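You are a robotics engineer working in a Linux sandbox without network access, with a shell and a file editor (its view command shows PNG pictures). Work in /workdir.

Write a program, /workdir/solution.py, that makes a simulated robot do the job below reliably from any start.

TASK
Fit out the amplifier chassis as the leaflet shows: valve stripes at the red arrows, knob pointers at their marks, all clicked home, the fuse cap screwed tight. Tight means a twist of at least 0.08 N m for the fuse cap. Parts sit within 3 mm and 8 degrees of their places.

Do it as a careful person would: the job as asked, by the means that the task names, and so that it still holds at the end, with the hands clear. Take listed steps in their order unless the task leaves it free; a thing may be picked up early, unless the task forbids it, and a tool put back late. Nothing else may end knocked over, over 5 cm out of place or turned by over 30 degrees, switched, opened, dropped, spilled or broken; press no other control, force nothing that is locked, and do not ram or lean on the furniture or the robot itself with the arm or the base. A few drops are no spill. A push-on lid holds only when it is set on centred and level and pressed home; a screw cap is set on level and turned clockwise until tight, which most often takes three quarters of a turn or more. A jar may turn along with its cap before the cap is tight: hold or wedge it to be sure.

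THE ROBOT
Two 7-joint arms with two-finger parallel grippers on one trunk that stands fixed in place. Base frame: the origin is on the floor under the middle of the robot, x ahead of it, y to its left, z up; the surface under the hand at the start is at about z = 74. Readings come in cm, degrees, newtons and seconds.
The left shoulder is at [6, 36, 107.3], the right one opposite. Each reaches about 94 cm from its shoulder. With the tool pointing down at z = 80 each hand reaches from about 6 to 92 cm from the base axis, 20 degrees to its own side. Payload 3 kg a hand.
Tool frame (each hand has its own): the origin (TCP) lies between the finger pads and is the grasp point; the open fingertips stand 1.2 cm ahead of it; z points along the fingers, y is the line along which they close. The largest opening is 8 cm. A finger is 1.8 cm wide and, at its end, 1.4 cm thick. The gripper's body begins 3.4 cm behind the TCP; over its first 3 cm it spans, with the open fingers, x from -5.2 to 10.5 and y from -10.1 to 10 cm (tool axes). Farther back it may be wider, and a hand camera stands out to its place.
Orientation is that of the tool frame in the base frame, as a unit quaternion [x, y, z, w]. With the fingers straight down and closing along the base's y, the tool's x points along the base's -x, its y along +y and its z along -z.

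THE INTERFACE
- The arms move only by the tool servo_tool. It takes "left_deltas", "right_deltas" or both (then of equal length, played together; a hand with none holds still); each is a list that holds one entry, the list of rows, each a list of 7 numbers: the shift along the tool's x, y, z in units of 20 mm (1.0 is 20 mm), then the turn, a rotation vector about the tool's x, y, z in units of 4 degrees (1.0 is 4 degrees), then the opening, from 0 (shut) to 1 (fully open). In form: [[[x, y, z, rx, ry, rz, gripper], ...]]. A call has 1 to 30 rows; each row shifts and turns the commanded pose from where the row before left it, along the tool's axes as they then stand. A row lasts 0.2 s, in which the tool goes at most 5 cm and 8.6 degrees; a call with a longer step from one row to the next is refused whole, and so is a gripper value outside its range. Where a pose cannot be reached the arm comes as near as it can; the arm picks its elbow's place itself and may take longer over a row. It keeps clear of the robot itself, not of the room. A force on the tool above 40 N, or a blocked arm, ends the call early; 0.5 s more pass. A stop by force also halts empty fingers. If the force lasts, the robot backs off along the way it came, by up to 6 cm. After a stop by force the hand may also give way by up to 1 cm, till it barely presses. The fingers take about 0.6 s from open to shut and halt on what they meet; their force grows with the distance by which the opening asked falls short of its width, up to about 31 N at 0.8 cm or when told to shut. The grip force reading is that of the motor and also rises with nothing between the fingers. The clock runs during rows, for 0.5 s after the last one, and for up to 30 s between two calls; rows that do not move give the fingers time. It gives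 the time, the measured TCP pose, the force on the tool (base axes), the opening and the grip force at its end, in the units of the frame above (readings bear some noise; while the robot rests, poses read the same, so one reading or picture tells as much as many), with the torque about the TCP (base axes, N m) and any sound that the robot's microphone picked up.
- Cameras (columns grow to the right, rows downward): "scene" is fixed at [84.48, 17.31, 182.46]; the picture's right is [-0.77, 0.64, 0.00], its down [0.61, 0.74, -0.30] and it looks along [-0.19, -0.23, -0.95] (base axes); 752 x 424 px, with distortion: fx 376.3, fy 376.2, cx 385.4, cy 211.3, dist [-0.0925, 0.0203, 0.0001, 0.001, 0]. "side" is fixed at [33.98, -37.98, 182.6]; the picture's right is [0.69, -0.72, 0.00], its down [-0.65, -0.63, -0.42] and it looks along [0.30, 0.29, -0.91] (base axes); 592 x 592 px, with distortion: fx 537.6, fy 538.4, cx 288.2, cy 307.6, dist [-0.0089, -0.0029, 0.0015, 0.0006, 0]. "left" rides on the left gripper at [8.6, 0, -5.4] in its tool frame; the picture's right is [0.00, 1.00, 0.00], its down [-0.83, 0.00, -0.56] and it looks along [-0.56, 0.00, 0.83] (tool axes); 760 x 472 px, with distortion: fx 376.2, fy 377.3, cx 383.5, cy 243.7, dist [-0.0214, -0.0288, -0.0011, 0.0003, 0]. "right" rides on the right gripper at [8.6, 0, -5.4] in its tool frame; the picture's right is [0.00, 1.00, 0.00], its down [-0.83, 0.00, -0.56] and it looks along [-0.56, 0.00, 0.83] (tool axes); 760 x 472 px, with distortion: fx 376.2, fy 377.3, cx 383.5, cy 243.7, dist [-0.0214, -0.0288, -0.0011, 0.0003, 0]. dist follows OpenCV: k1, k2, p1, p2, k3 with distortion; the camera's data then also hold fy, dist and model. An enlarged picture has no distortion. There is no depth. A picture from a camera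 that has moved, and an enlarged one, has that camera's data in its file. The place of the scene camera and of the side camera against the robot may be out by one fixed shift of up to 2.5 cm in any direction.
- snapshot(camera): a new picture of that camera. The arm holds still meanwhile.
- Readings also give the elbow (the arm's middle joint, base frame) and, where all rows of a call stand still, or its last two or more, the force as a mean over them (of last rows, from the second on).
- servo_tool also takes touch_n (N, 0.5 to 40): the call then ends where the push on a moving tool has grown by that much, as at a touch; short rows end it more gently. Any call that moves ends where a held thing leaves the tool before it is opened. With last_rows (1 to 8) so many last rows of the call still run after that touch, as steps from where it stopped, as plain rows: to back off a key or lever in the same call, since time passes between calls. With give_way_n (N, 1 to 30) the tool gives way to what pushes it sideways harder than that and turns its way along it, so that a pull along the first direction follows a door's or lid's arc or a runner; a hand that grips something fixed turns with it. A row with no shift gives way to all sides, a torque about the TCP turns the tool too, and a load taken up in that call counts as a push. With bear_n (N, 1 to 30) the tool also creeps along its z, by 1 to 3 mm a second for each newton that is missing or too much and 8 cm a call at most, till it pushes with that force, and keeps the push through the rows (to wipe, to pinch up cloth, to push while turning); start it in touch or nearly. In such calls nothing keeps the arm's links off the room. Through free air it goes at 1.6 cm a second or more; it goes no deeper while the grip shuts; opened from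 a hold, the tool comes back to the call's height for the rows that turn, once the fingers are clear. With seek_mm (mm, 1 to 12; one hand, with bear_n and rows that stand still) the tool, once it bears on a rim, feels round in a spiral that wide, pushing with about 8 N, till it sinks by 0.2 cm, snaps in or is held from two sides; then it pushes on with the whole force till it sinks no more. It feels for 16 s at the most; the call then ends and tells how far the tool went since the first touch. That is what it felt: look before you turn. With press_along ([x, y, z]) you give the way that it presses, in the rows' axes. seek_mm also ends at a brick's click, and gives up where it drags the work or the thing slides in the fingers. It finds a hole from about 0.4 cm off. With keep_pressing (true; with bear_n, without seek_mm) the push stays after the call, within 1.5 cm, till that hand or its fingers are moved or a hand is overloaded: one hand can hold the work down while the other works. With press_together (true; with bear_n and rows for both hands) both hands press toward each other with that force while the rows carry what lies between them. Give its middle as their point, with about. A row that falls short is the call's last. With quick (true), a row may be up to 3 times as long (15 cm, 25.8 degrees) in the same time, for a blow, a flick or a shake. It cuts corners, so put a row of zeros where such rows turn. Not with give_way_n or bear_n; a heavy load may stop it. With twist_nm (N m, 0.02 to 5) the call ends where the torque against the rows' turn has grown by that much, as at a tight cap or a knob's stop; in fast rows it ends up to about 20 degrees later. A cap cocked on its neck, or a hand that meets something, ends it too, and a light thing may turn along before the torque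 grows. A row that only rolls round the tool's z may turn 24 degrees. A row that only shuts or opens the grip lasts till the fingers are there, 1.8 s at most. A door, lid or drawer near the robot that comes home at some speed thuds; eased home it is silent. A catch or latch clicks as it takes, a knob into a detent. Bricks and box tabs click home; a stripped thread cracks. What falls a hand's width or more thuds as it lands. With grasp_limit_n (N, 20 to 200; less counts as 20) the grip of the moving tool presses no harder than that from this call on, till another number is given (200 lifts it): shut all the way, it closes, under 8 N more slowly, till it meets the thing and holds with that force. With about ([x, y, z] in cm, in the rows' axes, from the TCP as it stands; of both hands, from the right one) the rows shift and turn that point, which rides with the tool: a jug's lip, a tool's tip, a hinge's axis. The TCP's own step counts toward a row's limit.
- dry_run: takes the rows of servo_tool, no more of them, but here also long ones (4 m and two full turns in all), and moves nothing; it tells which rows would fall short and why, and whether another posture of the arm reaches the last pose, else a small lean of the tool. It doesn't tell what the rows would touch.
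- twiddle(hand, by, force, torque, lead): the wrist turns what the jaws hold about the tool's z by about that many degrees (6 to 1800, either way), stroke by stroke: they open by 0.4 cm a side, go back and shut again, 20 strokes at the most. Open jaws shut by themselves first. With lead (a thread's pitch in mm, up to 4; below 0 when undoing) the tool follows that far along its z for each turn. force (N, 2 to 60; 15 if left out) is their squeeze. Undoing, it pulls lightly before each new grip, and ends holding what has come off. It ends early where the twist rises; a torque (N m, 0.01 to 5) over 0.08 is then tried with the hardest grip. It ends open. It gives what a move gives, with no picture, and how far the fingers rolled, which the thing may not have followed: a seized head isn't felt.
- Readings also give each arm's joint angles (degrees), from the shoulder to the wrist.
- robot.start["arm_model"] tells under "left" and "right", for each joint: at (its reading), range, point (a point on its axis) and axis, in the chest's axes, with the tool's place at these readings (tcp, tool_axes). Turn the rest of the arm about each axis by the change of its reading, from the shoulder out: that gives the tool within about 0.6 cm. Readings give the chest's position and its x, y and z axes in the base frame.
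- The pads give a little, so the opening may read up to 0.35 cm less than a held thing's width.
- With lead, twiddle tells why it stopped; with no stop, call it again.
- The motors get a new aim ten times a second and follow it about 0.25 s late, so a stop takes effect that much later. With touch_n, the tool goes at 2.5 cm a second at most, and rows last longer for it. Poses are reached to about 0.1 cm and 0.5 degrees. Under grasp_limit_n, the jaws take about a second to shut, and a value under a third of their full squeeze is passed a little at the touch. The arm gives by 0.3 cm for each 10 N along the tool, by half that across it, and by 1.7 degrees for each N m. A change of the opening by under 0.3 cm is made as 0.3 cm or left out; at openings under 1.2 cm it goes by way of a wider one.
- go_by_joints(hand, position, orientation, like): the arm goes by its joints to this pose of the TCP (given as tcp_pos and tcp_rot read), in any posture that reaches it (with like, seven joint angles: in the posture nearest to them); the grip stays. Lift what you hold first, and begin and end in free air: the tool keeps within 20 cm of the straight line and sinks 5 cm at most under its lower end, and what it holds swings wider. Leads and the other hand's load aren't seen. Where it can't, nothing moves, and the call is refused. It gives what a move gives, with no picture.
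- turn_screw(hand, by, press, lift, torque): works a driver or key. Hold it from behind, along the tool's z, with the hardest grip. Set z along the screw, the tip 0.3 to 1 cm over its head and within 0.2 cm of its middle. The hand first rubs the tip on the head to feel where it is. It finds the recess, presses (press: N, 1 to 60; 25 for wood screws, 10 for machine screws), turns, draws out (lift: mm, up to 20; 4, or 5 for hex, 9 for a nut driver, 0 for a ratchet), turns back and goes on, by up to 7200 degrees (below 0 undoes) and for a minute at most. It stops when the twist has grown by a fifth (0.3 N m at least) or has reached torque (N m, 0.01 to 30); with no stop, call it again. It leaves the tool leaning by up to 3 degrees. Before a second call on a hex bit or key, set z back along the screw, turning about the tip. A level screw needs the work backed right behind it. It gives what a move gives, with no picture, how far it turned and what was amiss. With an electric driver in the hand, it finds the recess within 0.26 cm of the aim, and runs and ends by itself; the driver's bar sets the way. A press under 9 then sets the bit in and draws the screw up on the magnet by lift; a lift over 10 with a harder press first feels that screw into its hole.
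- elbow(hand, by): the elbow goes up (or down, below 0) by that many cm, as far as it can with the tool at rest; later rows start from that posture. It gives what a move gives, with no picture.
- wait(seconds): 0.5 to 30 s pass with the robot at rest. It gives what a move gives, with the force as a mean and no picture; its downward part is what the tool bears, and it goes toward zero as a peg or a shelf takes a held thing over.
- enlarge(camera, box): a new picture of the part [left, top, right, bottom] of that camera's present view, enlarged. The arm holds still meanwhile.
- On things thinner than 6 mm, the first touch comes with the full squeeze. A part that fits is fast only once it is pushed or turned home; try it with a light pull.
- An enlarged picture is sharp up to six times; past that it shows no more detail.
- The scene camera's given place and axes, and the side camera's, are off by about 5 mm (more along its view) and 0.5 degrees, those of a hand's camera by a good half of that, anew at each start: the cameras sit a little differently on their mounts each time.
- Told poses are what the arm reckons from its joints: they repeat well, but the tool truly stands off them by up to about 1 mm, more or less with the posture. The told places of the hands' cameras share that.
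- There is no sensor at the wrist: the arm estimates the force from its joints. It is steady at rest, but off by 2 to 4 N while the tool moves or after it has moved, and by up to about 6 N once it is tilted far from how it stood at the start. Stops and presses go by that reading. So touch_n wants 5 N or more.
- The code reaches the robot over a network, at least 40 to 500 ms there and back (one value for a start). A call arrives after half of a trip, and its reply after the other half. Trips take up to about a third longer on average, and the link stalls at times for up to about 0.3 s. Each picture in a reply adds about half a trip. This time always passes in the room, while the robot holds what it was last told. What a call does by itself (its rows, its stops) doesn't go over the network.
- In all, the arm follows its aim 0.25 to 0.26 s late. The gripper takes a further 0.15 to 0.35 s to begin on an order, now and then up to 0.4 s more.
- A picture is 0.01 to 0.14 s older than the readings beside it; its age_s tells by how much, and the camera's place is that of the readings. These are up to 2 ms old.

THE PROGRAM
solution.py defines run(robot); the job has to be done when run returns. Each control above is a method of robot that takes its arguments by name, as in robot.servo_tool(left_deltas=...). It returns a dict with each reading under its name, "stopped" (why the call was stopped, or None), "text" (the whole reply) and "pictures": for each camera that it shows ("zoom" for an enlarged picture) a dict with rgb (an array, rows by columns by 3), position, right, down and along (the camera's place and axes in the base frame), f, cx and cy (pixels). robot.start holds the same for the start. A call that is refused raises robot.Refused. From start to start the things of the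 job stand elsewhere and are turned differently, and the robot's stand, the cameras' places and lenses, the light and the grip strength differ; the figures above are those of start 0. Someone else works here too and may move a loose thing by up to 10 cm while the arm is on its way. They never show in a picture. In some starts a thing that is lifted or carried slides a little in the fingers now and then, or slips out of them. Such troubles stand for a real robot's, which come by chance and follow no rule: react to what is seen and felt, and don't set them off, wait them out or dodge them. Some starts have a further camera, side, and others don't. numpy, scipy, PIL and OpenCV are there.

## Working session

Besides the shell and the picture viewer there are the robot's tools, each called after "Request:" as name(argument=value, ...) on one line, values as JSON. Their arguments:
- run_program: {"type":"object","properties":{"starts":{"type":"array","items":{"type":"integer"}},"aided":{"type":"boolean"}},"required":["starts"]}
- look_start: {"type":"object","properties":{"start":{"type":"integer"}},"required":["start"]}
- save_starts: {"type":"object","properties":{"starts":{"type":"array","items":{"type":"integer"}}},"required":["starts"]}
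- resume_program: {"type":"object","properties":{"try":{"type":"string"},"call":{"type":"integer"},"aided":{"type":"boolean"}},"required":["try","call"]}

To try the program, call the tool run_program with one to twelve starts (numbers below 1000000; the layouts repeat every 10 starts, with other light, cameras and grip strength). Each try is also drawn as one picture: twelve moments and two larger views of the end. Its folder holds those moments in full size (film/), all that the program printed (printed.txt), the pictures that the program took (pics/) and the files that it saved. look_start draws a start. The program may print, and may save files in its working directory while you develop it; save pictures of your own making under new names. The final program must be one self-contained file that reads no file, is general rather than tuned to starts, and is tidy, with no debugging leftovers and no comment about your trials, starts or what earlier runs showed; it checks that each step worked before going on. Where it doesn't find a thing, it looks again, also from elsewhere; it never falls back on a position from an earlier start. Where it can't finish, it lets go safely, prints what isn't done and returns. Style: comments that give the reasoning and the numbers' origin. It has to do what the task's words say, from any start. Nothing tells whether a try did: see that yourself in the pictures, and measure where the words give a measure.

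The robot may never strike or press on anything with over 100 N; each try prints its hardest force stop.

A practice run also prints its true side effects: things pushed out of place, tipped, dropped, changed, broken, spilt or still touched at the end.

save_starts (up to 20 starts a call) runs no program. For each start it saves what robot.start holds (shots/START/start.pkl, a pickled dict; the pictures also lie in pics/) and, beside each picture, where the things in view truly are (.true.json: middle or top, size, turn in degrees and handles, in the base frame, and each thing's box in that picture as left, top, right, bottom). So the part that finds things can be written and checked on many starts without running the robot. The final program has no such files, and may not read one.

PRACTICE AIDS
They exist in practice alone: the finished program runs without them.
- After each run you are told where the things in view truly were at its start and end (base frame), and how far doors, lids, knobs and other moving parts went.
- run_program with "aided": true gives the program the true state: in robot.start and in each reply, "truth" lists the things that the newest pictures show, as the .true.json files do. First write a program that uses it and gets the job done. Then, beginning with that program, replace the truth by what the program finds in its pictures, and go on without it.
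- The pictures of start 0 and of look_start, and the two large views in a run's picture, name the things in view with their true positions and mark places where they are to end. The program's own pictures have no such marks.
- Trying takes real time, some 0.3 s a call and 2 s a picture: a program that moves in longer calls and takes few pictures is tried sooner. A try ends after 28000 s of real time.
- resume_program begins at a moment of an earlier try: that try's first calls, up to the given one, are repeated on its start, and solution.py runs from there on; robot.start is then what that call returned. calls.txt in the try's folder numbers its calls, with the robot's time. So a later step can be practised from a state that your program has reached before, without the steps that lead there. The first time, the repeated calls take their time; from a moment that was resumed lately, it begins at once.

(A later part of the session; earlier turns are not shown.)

```bash
cd /workdir && cat src/40_bench.py
```

```text
# ---------------------------------------------------------------------------------------------
# The bench: what stands where, as the pictures show it
# ---------------------------------------------------------------------------------------------

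SURE = 0.45                              # score from which a shape counts as seen


@dataclass(eq=False)
class Part:
    kind: Kind
    pose: np.ndarray = None
    seat: Seat = None        # where it is fitted
    fast: bool = False       # whether it has clicked home there, or is screwed tight
    marked: bool = False     # whether the pose's spin is that of its stripe or pointer

    @property
    def place(self):
        return place_of(self.pose)

    @property
    def tilt(self):
        return float(angle_between(axis_of(self.pose), UP))


def raise_to(heights, outline, top):
    """Raise a height map to top inside the convex hull of the outline's points."""
    mask = np.zeros(MAP_SIZE, np.uint8)
    hull = cv2.convexHull(np.rint((outline[:, 1::-1] - CORNER[::-1]) / CELL * 16).astype(np.int32))
    cv2.fillConvexPoly(mask, hull, 1, shift=4)
    np.maximum(heights, top, out=heights, where=mask > 0, casting="unsafe")


def raise_over(heights, kind, pose):
    """Raise a height map to the upper side of a part."""
    points = carry(pose, kind.skin)
    np.maximum.at(heights, cells_of(points), points[:, 2].astype(np.float32))


def crosses(point, eye, box):
    """Whether the line of sight to a point passes through an upright box, or close by it."""
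    outline = cv2.convexHull(box[:, :2].astype(np.float32))
    return any(z < box[:, 2].max() + 1.5 and cv2.pointPolygonTest(outline, (x, y), True) > -1.5 for x, y, z in np.linspace(point, eye, 20))


def search(views, shape, poses, spots, step, keep, axis=2, floor=None):
    """The best poses of a shape from a coarse search; the poses are tried at and around each spot.

    With a height map as floor, places under it are left out.
    """
    offsets = grid(np.arange(-3, 4), np.arange(-3, 4), [0]) * step
    found, scores = [], []
    for spot in spots:
        near = [view for view in views if view.covers(frame(place=spot), shape)]
        table = sweep(near, shape, shifted(poses, spot), offsets)
        if floor is not None:
            table *= spot[2] + poses[:, 2, 3:] > floor[cells_of(spot + offsets)]
        which, where = np.unravel_index(np.argsort(-table, axis=None)[:60], table.shape)
        found.append(shifted(poses[which], spot + offsets[where]))
        scores.append(table[which, where])
    found, scores = np.concatenate(found), np.concatenate(scores)
    return found[distinct(found, scores, keep, 1.7 * step, axis=axis)]


def best_fit(views, shape, guesses, prior, reaches, tolerance=0.12):
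    """The pose that fits best after refining each guess, and its score."""
    poses = refine(views, shape, guesses, prior, reaches)
    scores = agreement(views, shape, poses, tolerance)
    return poses[scores.argmax()], scores.max()


def polish(views, kind, pose):
    """Refine from many starts around a pose, whose spin is kept: a part may lean, or a shadow may have caught the fit."""
    scatter = np.random.default_rng(0).normal(size=(24, 6)) * np.r_[0.25, 0.25, 0.3, np.radians([13.0, 13.0, 9.0])]
    scatter[0] = 0.0
    axes, before = pose[:3, :3], 0.3
    for share in (1.0, -1.0, 0.7, -0.7, 0.5):
        pose, score = best_fit(views, kind.shape, moved(pose, share * scatter), doubt(0.5, 20.0), (0.35, 0.25, 0.15, 0.12))
        if score < before + 0.015:
            break
        before = score
    return frame(turn(swing(axes[:, 2], axis_of(pose))) @ axes, place_of(pose))


def ink_of(view, kind):
    """A picture in which a part's mark is bright: a white mark is so in all three colours, a black one dark in all."""
    return np.log(view.rgb.min(2) + np.float32(20)) if kind.ink > 0 else -np.log(view.rgb.max(2) + np.float32(20))


def pointer_skew(view, kind, pose):
    """The angle from a pose's x to the pointer near it, or None.  The bar's own direction is good to 0.6 degrees."""
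    along, across = np.linspace(0.25, 0.9, 8), np.linspace(-0.4, 0.4, 41)
    values = sample(ink_of(view, kind), view.project(carry(pose, grid(along, across, [kind.length / 2])))).reshape(8, -1)
    peak, plain = values.max(1, keepdims=True), np.median(values, axis=1, keepdims=True)
    weights = np.maximum(values - (peak + plain) / 2, 1e-9)
    middles = weights @ across / weights.sum(1)
    bar = np.polyfit(along, middles, 1)
    straight = np.std(middles - np.polyval(bar, along)) < 0.008
    return np.degrees(np.arctan(bar[0])) if straight and np.min(peak - plain) > 0.25 and abs(bar[1]) < 0.15 else None


def read_mark(views, kind, pose):
    """The pose spun so that its x points at the stripe or pointer, or None if that doesn't show."""
    angles = np.arange(0.0, 360.0, 2.0)
    if kind.mark == "pointer":  # (height, radius, share of the axis in the face's normal) of hoops that cross the mark
        hoops, aside = [(kind.length, radius, 1.0) for radius in (0.5, 0.65, 0.8, 0.92)], 0.24
    else:
        hoops, aside = [(z, 1.6, 0.0) for z in (1.6, 1.95, 2.3, 2.65, 2.95)], 0.4
    total, count = np.zeros((2, len(angles)))
    for view in views:
        own = refine([view], kind.shape, pose[None], doubt(0.1, 0.5, pose[:3, :3]), (0.25, 0.15, 0.1))[0]
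        ink = ink_of(view, kind)
        for z, radius, share in hoops:
            points = carry(own, radius * heading(angles) + (z - kind.length / 2) * UP)
            normals = (share * UP + (1 - share) * heading(angles)) @ own[:3, :3].T
            weight = np.clip(5 * dot(normals, unit(place_of(view.camera) - points)) - 0.5, 0.0, 1.0) * view.shows(points)
            values, step = sample(ink, view.project(points)), int(np.degrees(aside / radius) / 2)
            total += weight * np.minimum(values - np.maximum(np.roll(values, step), np.roll(values, -step)), 0.8).clip(-0.1)
            count += weight
    ridge = ndimage.gaussian_filter1d(total / (count + 1.5), 2.0, mode="wrap")
    if ridge.max() < 0.2:
        return None
    peak = np.maximum(ridge - 0.4 * ridge.max(), 0.0) * (np.abs(wrap(angles - angles[ridge.argmax()])) < 20)
    pose = pose @ frame(yawed(bearing(peak @ heading(angles))))
    if kind.mark == "stripe":
        return pose
    skews = [skew for view in views if (skew := pointer_skew(view, kind, pose)) is not None]
    return pose @ frame(yawed(np.median(skews))) if skews else None


def find_chassis(views, middle):
    """The chassis' rough pose from wide pictures of the table around a point on it, or None."""
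    spots = middle + grid(np.arange(-21, 22, 7), np.arange(-35, 36, 7), [MAT_HEIGHT + CHASSIS_HEIGHT])
    guesses = search(views, CHASSIS_OUTLINE, frame(yawed(np.arange(0.0, 360.0, 5.0))), spots, 1.0, 6, axis=0)
    pose, score = best_fit(views, CHASSIS_OUTLINE, guesses, doubt((2, 2, 1), (0.1, 0.1, 5)), (1.2, 0.8, 0.5, 0.3), 0.25)
    return pose if score > SURE + 0.1 else None


def sight_chassis(view, chassis):
    """The chassis' pose as one close picture has it, or None if it isn't about where it is thought to be."""
    wire = CHASSIS.wire[view.shows(carry(chassis, CHASSIS.wire[:, :3]))]
    if len(wire) < 30:  # too little of it shows to tell
        return chassis
    # Its rings come in pairs 0.3 cm apart, so the fit has to begin within half of that.
    starts = shifted(chassis, grid(*[np.linspace(-0.5, 0.5, 6)] * 2, [0.0]))
    pose, score = best_fit([view], Flat([wire]), starts, doubt((0.3, 0.3, 0.04), (0.05, 0.05, 0.3)), (0.2, 0.15, 0.12, 0.12, 0.1, 0.1), 0.08)
    return pose if score > SURE else None


def fit_held(view, kind, guess):
    """The pose of a part in the fingers.

    One picture tells little about its depth, so the guess counts for much; but it may have slid down or been pushed up.
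    """
    slides = np.r_[0.0, np.linspace(-0.9, 1.8, 10)]
    poses = refine([view], kind.shape, shifted(guess, np.outer(slides, -UP)), doubt((0.04, 0.1, 0.04), 0.4, view.tool[:3, :3]), (0.2, 0.12, 0.08))
    pose = poses[np.argmax(agreement([view], kind.shape, poses) + 0.12 * (slides == 0.0))]
    if kind.mark == "pointer":  # a knob has flats, which the pads turn to themselves
        return pose @ frame(yawed(pointer_skew(view, kind, pose) or 0.0))
    return pose


def adjoint(pose, about):
    """Turns a small move of a pose, in its own axes, into the same move about a point, in the base's."""
    matrix = np.kron(np.eye(2), pose[:3, :3])
    matrix[:3, 3:] = np.cross(pose[:3, :3].T, about - place_of(pose)).T
    return matrix


def calibrate(views, chassis, arms):
    """Fit the chassis' pose together with how each camera sits on its mount, and each one's white."""
    total = np.zeros(6 + 6 * len(arms))
    prior = linalg.block_diag(doubt(5.0, (0.05, 0.05, 10.0)), *[doubt((0.25, 0.25, 0.5), 0.3)] * len(arms))
    slop = np.linalg.inv(doubt(0.06, 0.08))  # the tool stands off its told pose anew in each picture
    for reach in (1.0, 0.7, 0.5, 0.35, 0.25, 0.15, 0.12, 0.12):
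        matrix, vector = prior.copy(), -prior @ total
        for view in views:
            own, pull = (a[0] for a in view.pulls(CHASSIS, chassis[None], reach))
            lever = adjoint(view.tool, place_of(chassis))
            soft = np.linalg.inv(np.eye(6) + own @ lever @ slop @ lever.T)
            chain = np.hstack([np.eye(6)] + [-adjoint(view.camera, place_of(chassis)) * (arm is view.arm) for arm in arms])
            matrix += chain.T @ soft @ own @ chain
            vector += chain.T @ soft @ pull
        step = np.linalg.solve(matrix, vector)
        total += step
        chassis = moved(chassis, step[:6])
        for arm, change in zip(arms, step[6:].reshape(-1, 6)):
            arm.mount = arm.mount @ moved(np.eye(4), change)
    bare = carry(chassis, grid([-4.5, 1.5], np.arange(-2, 15, 2), [0]))  # plain grey metal
    for arm in arms:
        rgb = np.concatenate([sample(v.rgb, v.project(bare))[v.shows(bare)] for v in views if v.arm is arm]) + 1.0
        rgb = rgb[rgb.max(1) <= max(245, np.median(rgb.max(1)))]
        arm.white = np.median(rgb / rgb[:, 1:2], axis=0)
    return chassis


def rests(kind):
    """The ways in which a part can rest on a level top at the origin."""
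    lying = heading(np.arange(0.0, 360.0, 12.0 if kind.length > 3.0 else 30.0))
    axes = np.array([*[UP] * kind.stands, *[-UP] * kind.topsy, *lying])
    return frame(turn(swing(UP, axes)), np.outer(np.where(axes[:, 2] == 0, kind.radius, kind.length / 2), UP))


def leans(kind):
    """The ways in which a part can lean on something with its foot near the origin, as it may after a fall."""
    axes = turn(np.concatenate([tilt * heading(np.arange(0.0, 360.0, 24.0)) for tilt in (25.0, 45.0, 65.0)]))
    return frame(axes, np.outer(kind.length / 2 * axes[:, 2, 2] + 0.3 * kind.radius, UP))


class Bench:
    def __init__(self, chassis):
        self.chassis = chassis
        self.ground = np.full(MAP_SIZE, self.table, np.float32)  # the table and the mat on it
        self.fixed = self.ground.copy()                          # with the leaflet and the cloth
        self.bare = np.zeros(MAP_SIZE, bool)                     # where a part may be put down
        self.holders, self.leaflet, self.parts = [], None, []
        self.failures = []                                       # poses of the tool at which a grasp went wrong

    # ---- the fixed things

    @property
    def table(self):
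        return self.chassis[2, 3] - CHASSIS_HEIGHT - MAT_HEIGHT

    def move_chassis(self, pose):
        for part in self.parts:
            if part.seat:
                part.pose = pose @ np.linalg.inv(self.chassis) @ part.pose
        self.chassis = pose

    def plan_view(self, views, colour, height):
        """The share of a colour at each cell of the maps, over all the pictures that show it."""
        points = np.c_[CORNER + CELL * grid(range(0, MAP_SIZE[0], 2), range(0, MAP_SIZE[1], 2)), np.full(np.prod(MAP_SIZE) // 4, height)]
        total, count = np.zeros((2, len(points)), np.float32)
        for view in views:
            seen = view.shows(points)
            total[seen] += sample(view.paints[COLOURS.index(colour)].astype(np.float32), view.project(points[seen]) / 2)
            count += seen
        return np.kron((total / np.maximum(count, 1)).reshape(np.array(MAP_SIZE) // 2), np.ones((2, 2), np.float32))

    @staticmethod
    def blobs(mask, least):
        """The cells of each patch in a mask that covers at least that many square cm."""
        mask = cv2.morphologyEx(mask.astype(np.uint8), cv2.MORPH_OPEN, np.ones((5, 5), np.uint8))
        count, labels, stats, _ = cv2.connectedComponentsWithStats(mask)
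        return [np.argwhere(labels == k) for k in range(1, count) if stats[k, cv2.CC_STAT_AREA] * CELL ** 2 >= least]

    def find_furniture(self, views):
        top = self.table + MAT_HEIGHT
        self.ground[:] = self.table
        mat = np.concatenate(self.blobs(self.plan_view(views, "mat", top) > 0.5, 60.0) + [np.zeros((0, 2), int)])
        outline = carry(self.chassis, corners((-10, 10), (-16, 16), [-CHASSIS_HEIGHT]))
        middle, size, angle = cv2.minAreaRect(np.concatenate([CORNER + CELL * mat, outline[:, :2]]).astype(np.float32))
        x, y = np.outer(size, [-0.5, 0.5])
        pose = refine(views, Flat([rectangle(x, y, 0.0)]), frame(yawed(angle), [[*middle, top]]), doubt((1, 1, 0.02), (0.01, 0.01, 1)))[0]
        raise_to(self.ground, carry(pose, corners(x, y, [0.0])), top)
        self.fixed = self.ground.copy()

        spots = place_of(self.chassis) * [1, 1, 0] + grid(np.arange(7, 29, 7), np.arange(-49, 50, 7), [self.table])
        guesses = search(views, LEAFLET, frame(yawed(np.arange(-30.0, 31.0, 3.0))), spots, 1.0, 12, axis=0)
        pose, score = best_fit(views, LEAFLET, guesses, doubt((2, 2, 0.3), (0.1, 1, 3)), (1.2, 0.8, 0.5, 0.3), 0.3)
        if score > SURE:
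            self.leaflet = carry(pose, LEAFLET_CORNERS)
            for share in np.linspace(0.0, 1.0, 30):  # steps over the sheet, and its prop behind it
                foot = self.leaflet[:2] + max(share - 0.04, -0.02) * (self.leaflet[:1:-1] - self.leaflet[:2])
                raise_to(self.fixed, np.r_[foot, self.leaflet[2:] + 8.0 * pose[:3, 0]], np.interp(share, [0, 1], self.leaflet[1:3, 2]))
        views = self.without_chassis(views)

        for cloth in self.blobs(self.plan_view(views, "yellow", self.table + 1.0) > 0.4, 25.0):
            mask = np.zeros(MAP_SIZE, np.uint8)
            mask[tuple(cloth.T)] = 1
            inward = CELL * cv2.distanceTransform(cv2.morphologyEx(mask, cv2.MORPH_CLOSE, np.ones((15, 15))), cv2.DIST_L2, 3)
            self.fixed = np.maximum(self.fixed, self.table + np.minimum(0.8 * inward, 4.5))  # its folds pile up inwards
        self.bare = self.plan_view(views, "mat", top) + self.plan_view(views, "grey", self.table) * (1 - self.plan_view(views, "dark", self.table)) > 0.6
        self.find_holders(views)

    def find_holders(self, views):
        mat = self.table + MAT_HEIGHT
        self.holders, left, fits = [], list(HOLDERS), []
        wood = cv2.morphologyEx(self.plan_view(views, "wood", mat + HOLDERS[-1].height), cv2.MORPH_CLOSE, np.ones((7, 7)))
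        for blob in self.blobs(wood > 0.4, 4.0):
            for holder in HOLDERS:
                spot = np.r_[CORNER + CELL * blob.mean(0), mat + holder.height]
                guesses = search(views, holder.shape, frame(yawed(np.arange(0.0, 180.0, 4.0))), [spot], 0.7, 4, axis=0)
                fits.append((*best_fit(views, holder.shape, guesses, doubt((1, 1, 0.02), (0.01, 0.01, 5)), (0.5, 0.3, 0.2, 0.12)), holder))
        for pose, score, holder in sorted(fits, key=lambda fit: -fit[1]):
            if score > SURE and holder in left and all(norm(place_of(pose) - place_of(other)) > 4.0 for _, other in self.holders):
                self.holders.append((holder, pose))
                left.remove(holder)

    def without_chassis(self, views):
        views = [view.copy() for view in views]
        for view in views:
            view.hide(carry(self.chassis, corners((-10.1, 10.1), (-16.1, 16.1), [0.0])))
            view.hide(carry(self.chassis, corners(*TRANSFORMER)))
        return views

    def mask(self, view, part=None):
        """Strike from a picture what stands in front of a part, or of the chassis' top."""
        eye = place_of(view.camera)
        view.floor = self.supports(fittings=True)
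        limit = norm((part.place - eye)[:2]) if part and not view.arm.load else np.inf
        for other in self.parts:
            if other is not part and norm((other.place - eye)[:2]) < limit - 0.5:
                view.hide(other.kind.hull(other.pose))
        for box in (corners(*TRANSFORMER), corners((-10, 10), (-16, 16), (-CHASSIS_HEIGHT, 0.0))):
            box = carry(self.chassis, box)
            if not part or view.arm.load:
                view.hide(box)
                break
            if part.place[2] < box[:, 2].max() and crosses(part.place, eye, box):
                view.hide(box)

    def supports(self, fittings=False):
        """Heights of the level tops that a part can lie on, and if asked of all else on the chassis."""
        heights = self.ground.copy()
        for holder, pose in self.holders:
            raise_to(heights, carry(pose, corners((-0.5, 0.5), (-0.5, 0.5), [0]) * [holder.width, holder.length, 0]), pose[2, 3])
        raise_to(heights, carry(self.chassis, corners((-10, 10), (-16, 16), [0])), self.chassis[2, 3])
        if fittings:
            raise_to(heights, carry(self.chassis, corners(*TRANSFORMER)), self.chassis[2, 3] + TRANSFORMER[2][1])
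            for spots, radius, height in FITTINGS:
                for spot in spots:
                    raise_to(heights, carry(self.chassis, circle(*spot, 0.0, radius)[:, :3]), self.chassis[2, 3] + height)
        return heights

    def holes(self, kind):
        """The poses of a part of this kind in each hole that takes it."""
        return [pose @ frame(place=[0.0, y, kind.length / 2 - kind.sunk])
                for holder, pose in self.holders if kind in holder.takes for y in holder.holes]

    # ---- the loose parts

    def busy_spots(self, views, middle, span, on_chassis):
        """Points on a grid, at each height of support there, with the edges and colours seen near them."""
        supports = self.supports()
        spots = middle * [1, 1, 0] + grid(*(np.arange(-s, s + 0.1, 4.2) for s in span), [0])
        patch = grid(np.linspace(-2.7, 2.7, 10), np.linspace(-2.7, 2.7, 10), [0])
        spots = np.array([spot + level * UP for spot in spots for level in np.unique(supports[cells_of(spot + 0.8 * patch)])
                          if self.fixed[cells_of(spot + patch)].min() < level + 2.0 and (level > self.table + 4.0) == on_chassis]).reshape(-1, 3)
        points = spots[:, None] + patch + 1.2 * UP
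        total, count = np.zeros((len(spots), 1 + len(COLOURS))), np.zeros((len(spots), 1))
        for view in views:
            seen = view.shows(points)
            pixels = view.project(points) / 2
            # A part shows edges in many directions; the rim of the mat or of a rack in few.
            maps = [np.sort(view.layers[:8], axis=0)[4], *view.layers[8:]]
            total += np.transpose([((sample(layer, pixels) > 128) * seen).sum(1) for layer in maps])
            count += seen.sum(1, keepdims=True)
        return spots, total / (count + 30)

    def possible(self, kind, poses):
        """False for poses in which a part would be inside its support or hang in the air."""
        supports, hull = self.supports(), kind.hull(poses)
        borne = (hull[..., 2] - supports[cells_of(hull)]).min(-1) < 0.7
        under = np.maximum(supports, self.fixed)[cells_of(place_of(poses))]
        return borne & (place_of(poses)[:, 2] > under + 0.5 * min(kind.radius, 0.4))

    def settle(self, views, kind, pose):
        """The nearest pose at rest on a level top, in a hole or on a seat, unless the pictures speak against it."""
        hull = kind.hull(pose)
        level = min(np.unique(self.supports()[cells_of(hull)]), key=lambda height: abs(height - hull[:, 2].min()))
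        along = axis_of(pose)
        if abs(along[2]) > 0.7:
            rest = frame(turn(swing(along, UP * np.sign(along[2]))) @ pose[:3, :3], [*pose[:2, 3], level + kind.length / 2])
            homes = self.holes(kind) + [seat.pose(self.chassis) for seat in SEATS if seat.kind is kind]
            rest[:3, 3] = next((place_of(home) for home in homes if norm(place_of(home) - place_of(pose)) < 0.7), rest[:3, 3])
            prior = doubt((0.3, 0.3, 0.01), 0.1)
        else:
            rest = frame(turn(swing(along, along * [1, 1, 0])) @ pose[:3, :3], [*pose[:2, 3], level + kind.radius])
            prior = doubt((0.3, 0.3, 0.05), (1.5, 1.5, 10.0))
        if abs(rest[2, 3] - pose[2, 3]) > 0.5:
            return pose
        rest = refine(views, kind.shape, rest[None], prior, (0.25, 0.15, 0.12, 0.12))[0]
        at_rest, free = agreement(views, kind.shape, np.array([rest, pose]))
        return rest if at_rest > free - 0.06 else pose

    def put(self, part, pose):
        """Note a part's pose, and with it the seat that the part is at, if any."""
        part.pose = pose
        part.seat = next((seat for seat in SEATS if seat.kind is part.kind and part.tilt < 15.0
                          and norm(place_of(seat.pose(self.chassis)) - part.place) < 0.9), None)
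        part.fast = part.fast and part.seat is not None

    def find_anew(self, views, middle, span):
        """Find the loose parts in an area: in the holes and where they were, then anywhere at rest, then leaning."""
        def inside(pose):
            return np.all(np.abs(place_of(pose) - middle)[:2] < span)

        before, self.parts = self.parts, [part for part in self.parts if part.seat or not inside(part.pose)]
        wanted, floor = [seat.kind for seat in SEATS], self.supports(fittings=True)
        for part in self.parts:
            wanted.remove(part.kind)
        for view in views:
            view.floor = floor
            for part in self.parts:
                view.hide(part.kind.hull(part.pose))
        around, likely = self.without_chassis(views), {}
        for kind in dict.fromkeys(wanted):
            if poses := list(filter(inside, self.holes(kind) + [part.pose for part in before if part.kind is kind])):
                poses = refine(around, kind.shape, np.array(poses), doubt(0.15, 2.0), (0.3, 0.2, 0.12))
                likely[kind] = poses[self.possible(kind, poses)]
        self.parts += self.claim(around, wanted, likely, SURE + 0.2)  # what is less clear has to hold its own against the search
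        for ways, least in ((rests, SURE), (leans, SURE + 0.05)):
            self.parts += self.claim(around, wanted, self.guess(around, wanted, ways, middle, span, False, likely), least)
            # The chassis' sockets and clamps look much like parts.
            self.parts += self.claim(views, wanted, self.guess(views, wanted, ways, middle, span, True, {}), least + 0.15)

    def guess(self, views, wanted, ways, middle, span, on_chassis, guesses):
        """Add to the guessed poses of each wanted kind by searching an area, on the chassis or around it."""
        if not wanted:
            return guesses
        spots, evidence = self.busy_spots(views, middle, span, on_chassis)
        floor = np.maximum(self.supports(), self.fixed)
        for kind in dict.fromkeys(wanted):
            near = spots[(evidence[:, 0] > 0.03) & (evidence[:, 1 + int(kind.shape.spots[0, 0])] > 0.01)]
            if len(near):
                poses = search(views, kind.shape, ways(kind), near, 0.6, 15 + 15 * wanted.count(kind), floor=floor)
                poses = refine(views, kind.shape, poses, doubt((0.5, 0.5, 0.15), 10.0))
                poses = poses[self.possible(kind, poses)]
                scores = agreement(views, kind.shape, poses)
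                best = [k for k in distinct(poses, scores, 2 + wanted.count(kind)) if scores[k] > 0.3]
                poses = np.reshape([polish(views, kind, poses[k]) for k in best], (-1, 4, 4))
                guesses[kind] = np.concatenate([poses[self.possible(kind, poses)], guesses.get(kind, poses[:0])])
        return guesses

    def claim(self, views, wanted, guesses, least):
        """Take the best guesses one by one off the wanted list; each is then struck from the pictures."""
        guesses = {kind: poses for kind, poses in guesses.items() if kind in wanted}
        scores = {kind: np.append(agreement(views, kind.shape, poses), 0.0) for kind, poses in guesses.items()}
        found = []
        while kinds := [kind for kind in wanted if kind in scores and scores[kind].max() > least]:
            # A large shape that fits explains more of the pictures than a small one that fits as well.
            kind = max(kinds, key=lambda k: (scores[k].max() - 0.3) * np.sqrt(k.length * k.radius))
            part = Part(kind)
            self.put(part, self.settle(views, kind, guesses[kind][scores[kind].argmax()]))
            found.append(part)
            wanted.remove(kind)
            for view in views:
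                view.hide(part.place + 1.1 * (kind.hull(part.pose) - part.place))
            for other, poses in guesses.items():
                gap = norm(place_of(poses) - part.place)
                scores[other][np.flatnonzero(gap < kind.radius)] = 0.0
                near = np.flatnonzero((gap < 12.0) & (scores[other][:-1] > 0.7*least))
                scores[other][near] = agreement(views, other.shape, poses[near])
        return found
```

```bash
cd /workdir && cat src/50_arm.py
```

```text
# ---------------------------------------------------------------------------------------------
# An arm with its hand and camera
# ---------------------------------------------------------------------------------------------

class Mishap(Exception):
    """A step didn't work out.  With a place, things there may not be as they were thought to be."""

    def __init__(self, why, place=None):
        super().__init__(why)
        self.place = place


class Lost(Mishap):
    """A part isn't where, or as, it was thought to be."""

    def __init__(self, part, why):
        super().__init__(f"the {part.kind.name} {why}", part.place)
        part.seat, part.fast = None, False


class Moved(Mishap):
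    """The chassis has been moved."""


class Missing(Mishap):
    """No part of a kind that is needed has been found."""


class Stuck(Mishap):
    """The hands can't get at a part."""


def finger_points():
    """The skin of the finger on the +y side, from its pad; it thickens towards the hand."""
    points = []
    for z in (1.2, 0.7, 0.1, -0.6, -1.4, -2.3, -3.2):
        thick = np.interp(z, [-2.3, 1.2], [2.6, 1.4])
        points += [grid([-0.95, 0.95], [0.0, thick / 2, thick], [z]), grid([-0.32, 0.32], [0.0, thick], [z])]
    return np.concatenate(points)


def body_points():
    """The skin of the gripper's body, the box on its back, the camera with its bracket and the wrist."""
    across = np.linspace(-10.1, 10.1, 17)
    points = [grid([-2.1, -0.7, 0.7, 2.1], across, [-3.4]), grid([-5.2, -3.8], [-1.7, 0.0, 1.7], [-4.9, -6.6, -8.3])]
    points += [grid([-half, half], across, [z]) for z, half in ((-4.8, 2.3), (-6.3, 2.5), (-8.0, 2.8), (-10.0, 3.2))]
    points += [grid([x], [-2.2, -0.7, 0.7, 2.2], [z]) for x, z in
               ((4.5, -8.6), (6.0, -7.8), (7.6, -6.6), (8.6, -5.6), (9.7, -5.2), (10.6, -6.2), (11.3, -7.3), (9.5, -9.0))]
    return np.concatenate(points + [circle(0, 0, z, 4.7, 14)[:, :3] for z in (-11.0, -13.5, -16.0)])


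FINGER, BODY = finger_points(), body_points()
BOWL = np.concatenate([circle(0, 0, -np.cos(a), np.sin(a), n)[:, :3] for a, n in ((0.0, 1), (0.6, 7), (1.2, 11))])


def fingers(openings):
    """The skins of both fingers in the tool's frame, for one opening or for each of several."""
    one = FINGER + np.multiply.outer(openings, [0.0, 0.5, 0.0])[..., None, :]
    return np.concatenate([one, one * [1, -1, 1]], axis=-2)


class Arm:
    def __init__(self, robot, side):
        self.robot, self.side, self.reply = robot, side, robot.start
        self.sign = 1.0 if side == "left" else -1.0
        self.shoulder = np.add(robot.start["chest position"], robot.start["arm_model"][side]["point"][0])
        camera = robot.start["pictures"][side]
        told = frame(np.transpose([camera[k] for k in ("right", "down", "along")]), camera["position"])
        self.lens = np.linalg.inv(self.tool) @ told
        self.f, self.centre = camera["f"], np.array([camera["cx"], camera["cy"]])
        self.size = np.array(camera["rgb"].shape[1::-1])
        self.mount, self.white = np.eye(4), np.ones(3)  # the camera's errors; calibrate() sets them
        self.aperture = 8.0                             # the opening asked
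        self.load, self.hold = None, None               # the part in the fingers, and its pose in the tool's frame
        self.touched = None                             # the part that it took last
        self.home = frame(DOWN, self.shoulder + [32.0, 12.0 * self.sign, 0.0])  # clear of the other arm's work

    @property
    def tool(self):
        return frame(Rotation.from_quat(self.reply[self.side + "_tcp_rot"]).as_matrix(), self.reply[self.side + "_tcp_pos"])

    @property
    def opening(self):
        return self.reply[self.side + "_opening"]

    @property
    def wound(self):
        """Whether joints 1 and 3, which line up when the upper arm is upright, have turned far against each other."""
        return abs(self.reply[self.side + "_joint angles"][2]) > 80.0

    def is_at(self, pose):
        error = np.linalg.inv(pose) @ self.tool
        return norm(place_of(error)) < 0.25 and np.degrees(Rotation.from_matrix(error[:3, :3]).magnitude()) < 1.5

    # ---- what it can reach

    def posture(self, poses):
        """The strain (infinite out of reach) and the skin of the wrist for these poses of the tool.

        The lengths and ranges are those of robot.start["arm_model"]: upper arm 32.66, forearm 39.28
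        with a kink of 12.1 degrees, and the last joint's axis 8.8 from the wrist, 20.7 behind the
        TCP.  The elbow is taken to stand upright over the line from shoulder to wrist.
        """
        along, x = axis_of(poses), poses[..., :3, 0]
        flange = place_of(poses) - 20.7 * along
        forearm = unit(flange - self.shoulder)
        for _ in range(8):
            back = unit(dot(forearm, along)[..., None] * along - forearm)
            wrist = flange + 8.8 * back
            reach, out = norm(wrist - self.shoulder), unit((wrist - self.shoulder) * [1, 1, 0])
            bend = np.arccos(np.clip((reach ** 2 + 39.28 ** 2 - 32.66 ** 2) / (2 * reach * 39.28), -1, 1))
            pitch = (np.arccos((wrist - self.shoulder)[..., 2] / reach) + bend + np.radians(12.1))[..., None]
            forearm = np.sin(pitch) * out + np.cos(pitch) * UP
        left = np.cross(along, back)
        roll, flex = angle_between(left, np.cross(UP, out)), angle_between(forearm, along)
        twist = wrap(self.sign * np.degrees(np.arctan2(-dot(np.cross(back, x), along), dot(back, x))) + 45.0)
        # Each of these runs from 0, where it is easy, to 1 at a limit that leaves some room to spare.
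        strains = np.stack([(reach - 66.0) / 5.8, (32.0 - reach) / 8.0, (roll - 50.0) / 50.0, (35.0 - flex) / 20.0,
                            (flex - 130.0) / 30.0, (np.abs(twist) - 110.0) / 40.0,
                            (-self.sign * poses[..., 1, 3] - 8.0) / 16.0]).clip(0.0)
        strain = np.where(strains.max(0) < 1.0, np.square(strains).sum(0), np.inf)
        joints = np.stack([wrist, wrist + 8.0 * left, wrist + 7.0 * left - 11.0 * forearm, flange], axis=-2)
        return strain, (joints[..., None, :] + 5.8 * BOWL).reshape(joints.shape[:-2] + (-1, 3))

    def between(self, start, goal, stride):
        """Poses from one to another, turning the way round that the last joint's range allows."""
        ends = []
        for pose in (start, goal):
            lean = swing(-UP, axis_of(pose))
            yaw = bearing((turn(-lean) @ pose[:3, :3] @ DOWN)[:, 0])
            middle = bearing(place_of(pose) - self.shoulder) - 45.0 * self.sign
            ends.append(np.r_[place_of(pose), lean, middle + wrap(yaw - middle)])
        way = ends[1] - ends[0]
        degrees = min(8.0, 3.0 * stride)  # a row may turn by 8.6 degrees
        steps = np.linspace(*ends, int(max(norm(way[:3]) / stride, (norm(way[3:6]) + abs(way[6])) / degrees)) + 2)
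        return frame(turn(steps[:, 3:6]) @ yawed(steps[:, 6]) @ DOWN, steps[:, :3])

    # ---- moving

    def follow(self, poses, **how):
        """Go through these poses from the first one on.  Tells why the arm stopped early, if it did."""
        steps = np.linalg.inv(poses[:-1]) @ poses[1:]
        rows = np.c_[place_of(steps) / 2.0, Rotation.from_matrix(steps[:, :3, :3]).as_rotvec(degrees=True) / 4.0,
                     np.full(len(steps), self.aperture / 8.0)]
        for first in range(0, len(rows), 30):
            self.reply = self.robot.servo_tool(**{self.side + "_deltas": [rows[first:first + 30].tolist()]}, **how)
            self.listen()
            self.check_load()
            if self.reply["stopped"]:
                break
        return self.reply["stopped"]

    def listen(self):
        """A part snaps as it goes home, and pops if it comes loose again."""
        sounds = re.findall("snap|pop", " ".join(re.findall("heard.*", self.reply["text"])))
        if sounds and self.touched:
            self.touched.fast = sounds[-1] == "snap"

    def check_load(self):
        if self.load and (self.opening < self.load.kind.radius or "left the tool" in (self.reply["stopped"] or "")):
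            part, self.load = self.load, None
            part.pose = self.tool @ self.hold
            raise Lost(part, "slipped out of the fingers")

    def glide(self, goal, stride=3.0, **how):
        return self.follow(self.between(self.tool, goal, stride), **how)

    def push(self, goal, force):
        """Go on in short rows until the push has grown by that much.

        If it never does, the arm may be left bent like a spring; that is taken out again.
        """
        if not self.glide(goal, 0.11, touch_n=force):
            self.follow(self.between(goal, self.tool, 0.5))

    def unwind(self):
        """Rise well above the bench and go home by the joints, into the posture of the start."""
        self.glide(shifted(self.tool, max(102.0 - self.tool[2, 3], 0.0) * UP), 2.0)
        for _ in range(2):
            try:
                self.reply = self.robot.go_by_joints(hand=self.side, position=place_of(self.home).tolist(),
                                                     orientation=Rotation.from_matrix(self.home[:3, :3]).as_quat().tolist(),
                                                     like=self.robot.start[self.side + "_joint angles"])
                return self.check_load()
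            except self.robot.Refused:
                self.glide(self.home)

    def grip(self, aperture):
        self.aperture = aperture
        self.follow(np.array([self.tool] * 2))

    # ---- looking

    def viewpoints(self, target, azimuth, slant, distance):
        """Poses of the tool from which the camera looks at a point along these headings and slants."""
        axes = yawed(azimuth) @ turn(np.outer(20.0 - slant, [0, 1, 0])) @ DOWN  # 20 degrees in, the fingers are out of the way
        ray = heading(azimuth) * np.sin(np.radians(slant))[:, None] - np.outer(np.cos(np.radians(slant)), UP)
        return frame(axes, target - distance[:, None] * ray - axes @ place_of(self.lens))

    def picture(self, target, width):
        """An enlarged picture that is about that many cm wide at a point."""
        x, y, depth = carry(np.linalg.inv(self.tool @ self.lens), [target])[0]
        half = self.size / 2 * np.clip(width * self.f / depth / self.size[0], 1 / 6, 1)
        middle = np.clip(self.centre + self.f * np.array([x, y]) / depth, half, self.size - half)
        reply = self.robot.enlarge(camera=self.side, box=[int(v) for v in np.r_[middle - half, middle + half]])
        view = View(reply["pictures"]["zoom"], self, target)
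        for finger in np.split(fingers(self.opening + 0.1), 2):
            view.hide(carry(view.tool, finger * [1.15, 1.0, 1.0] + 0.1 * UP))
        return view
```

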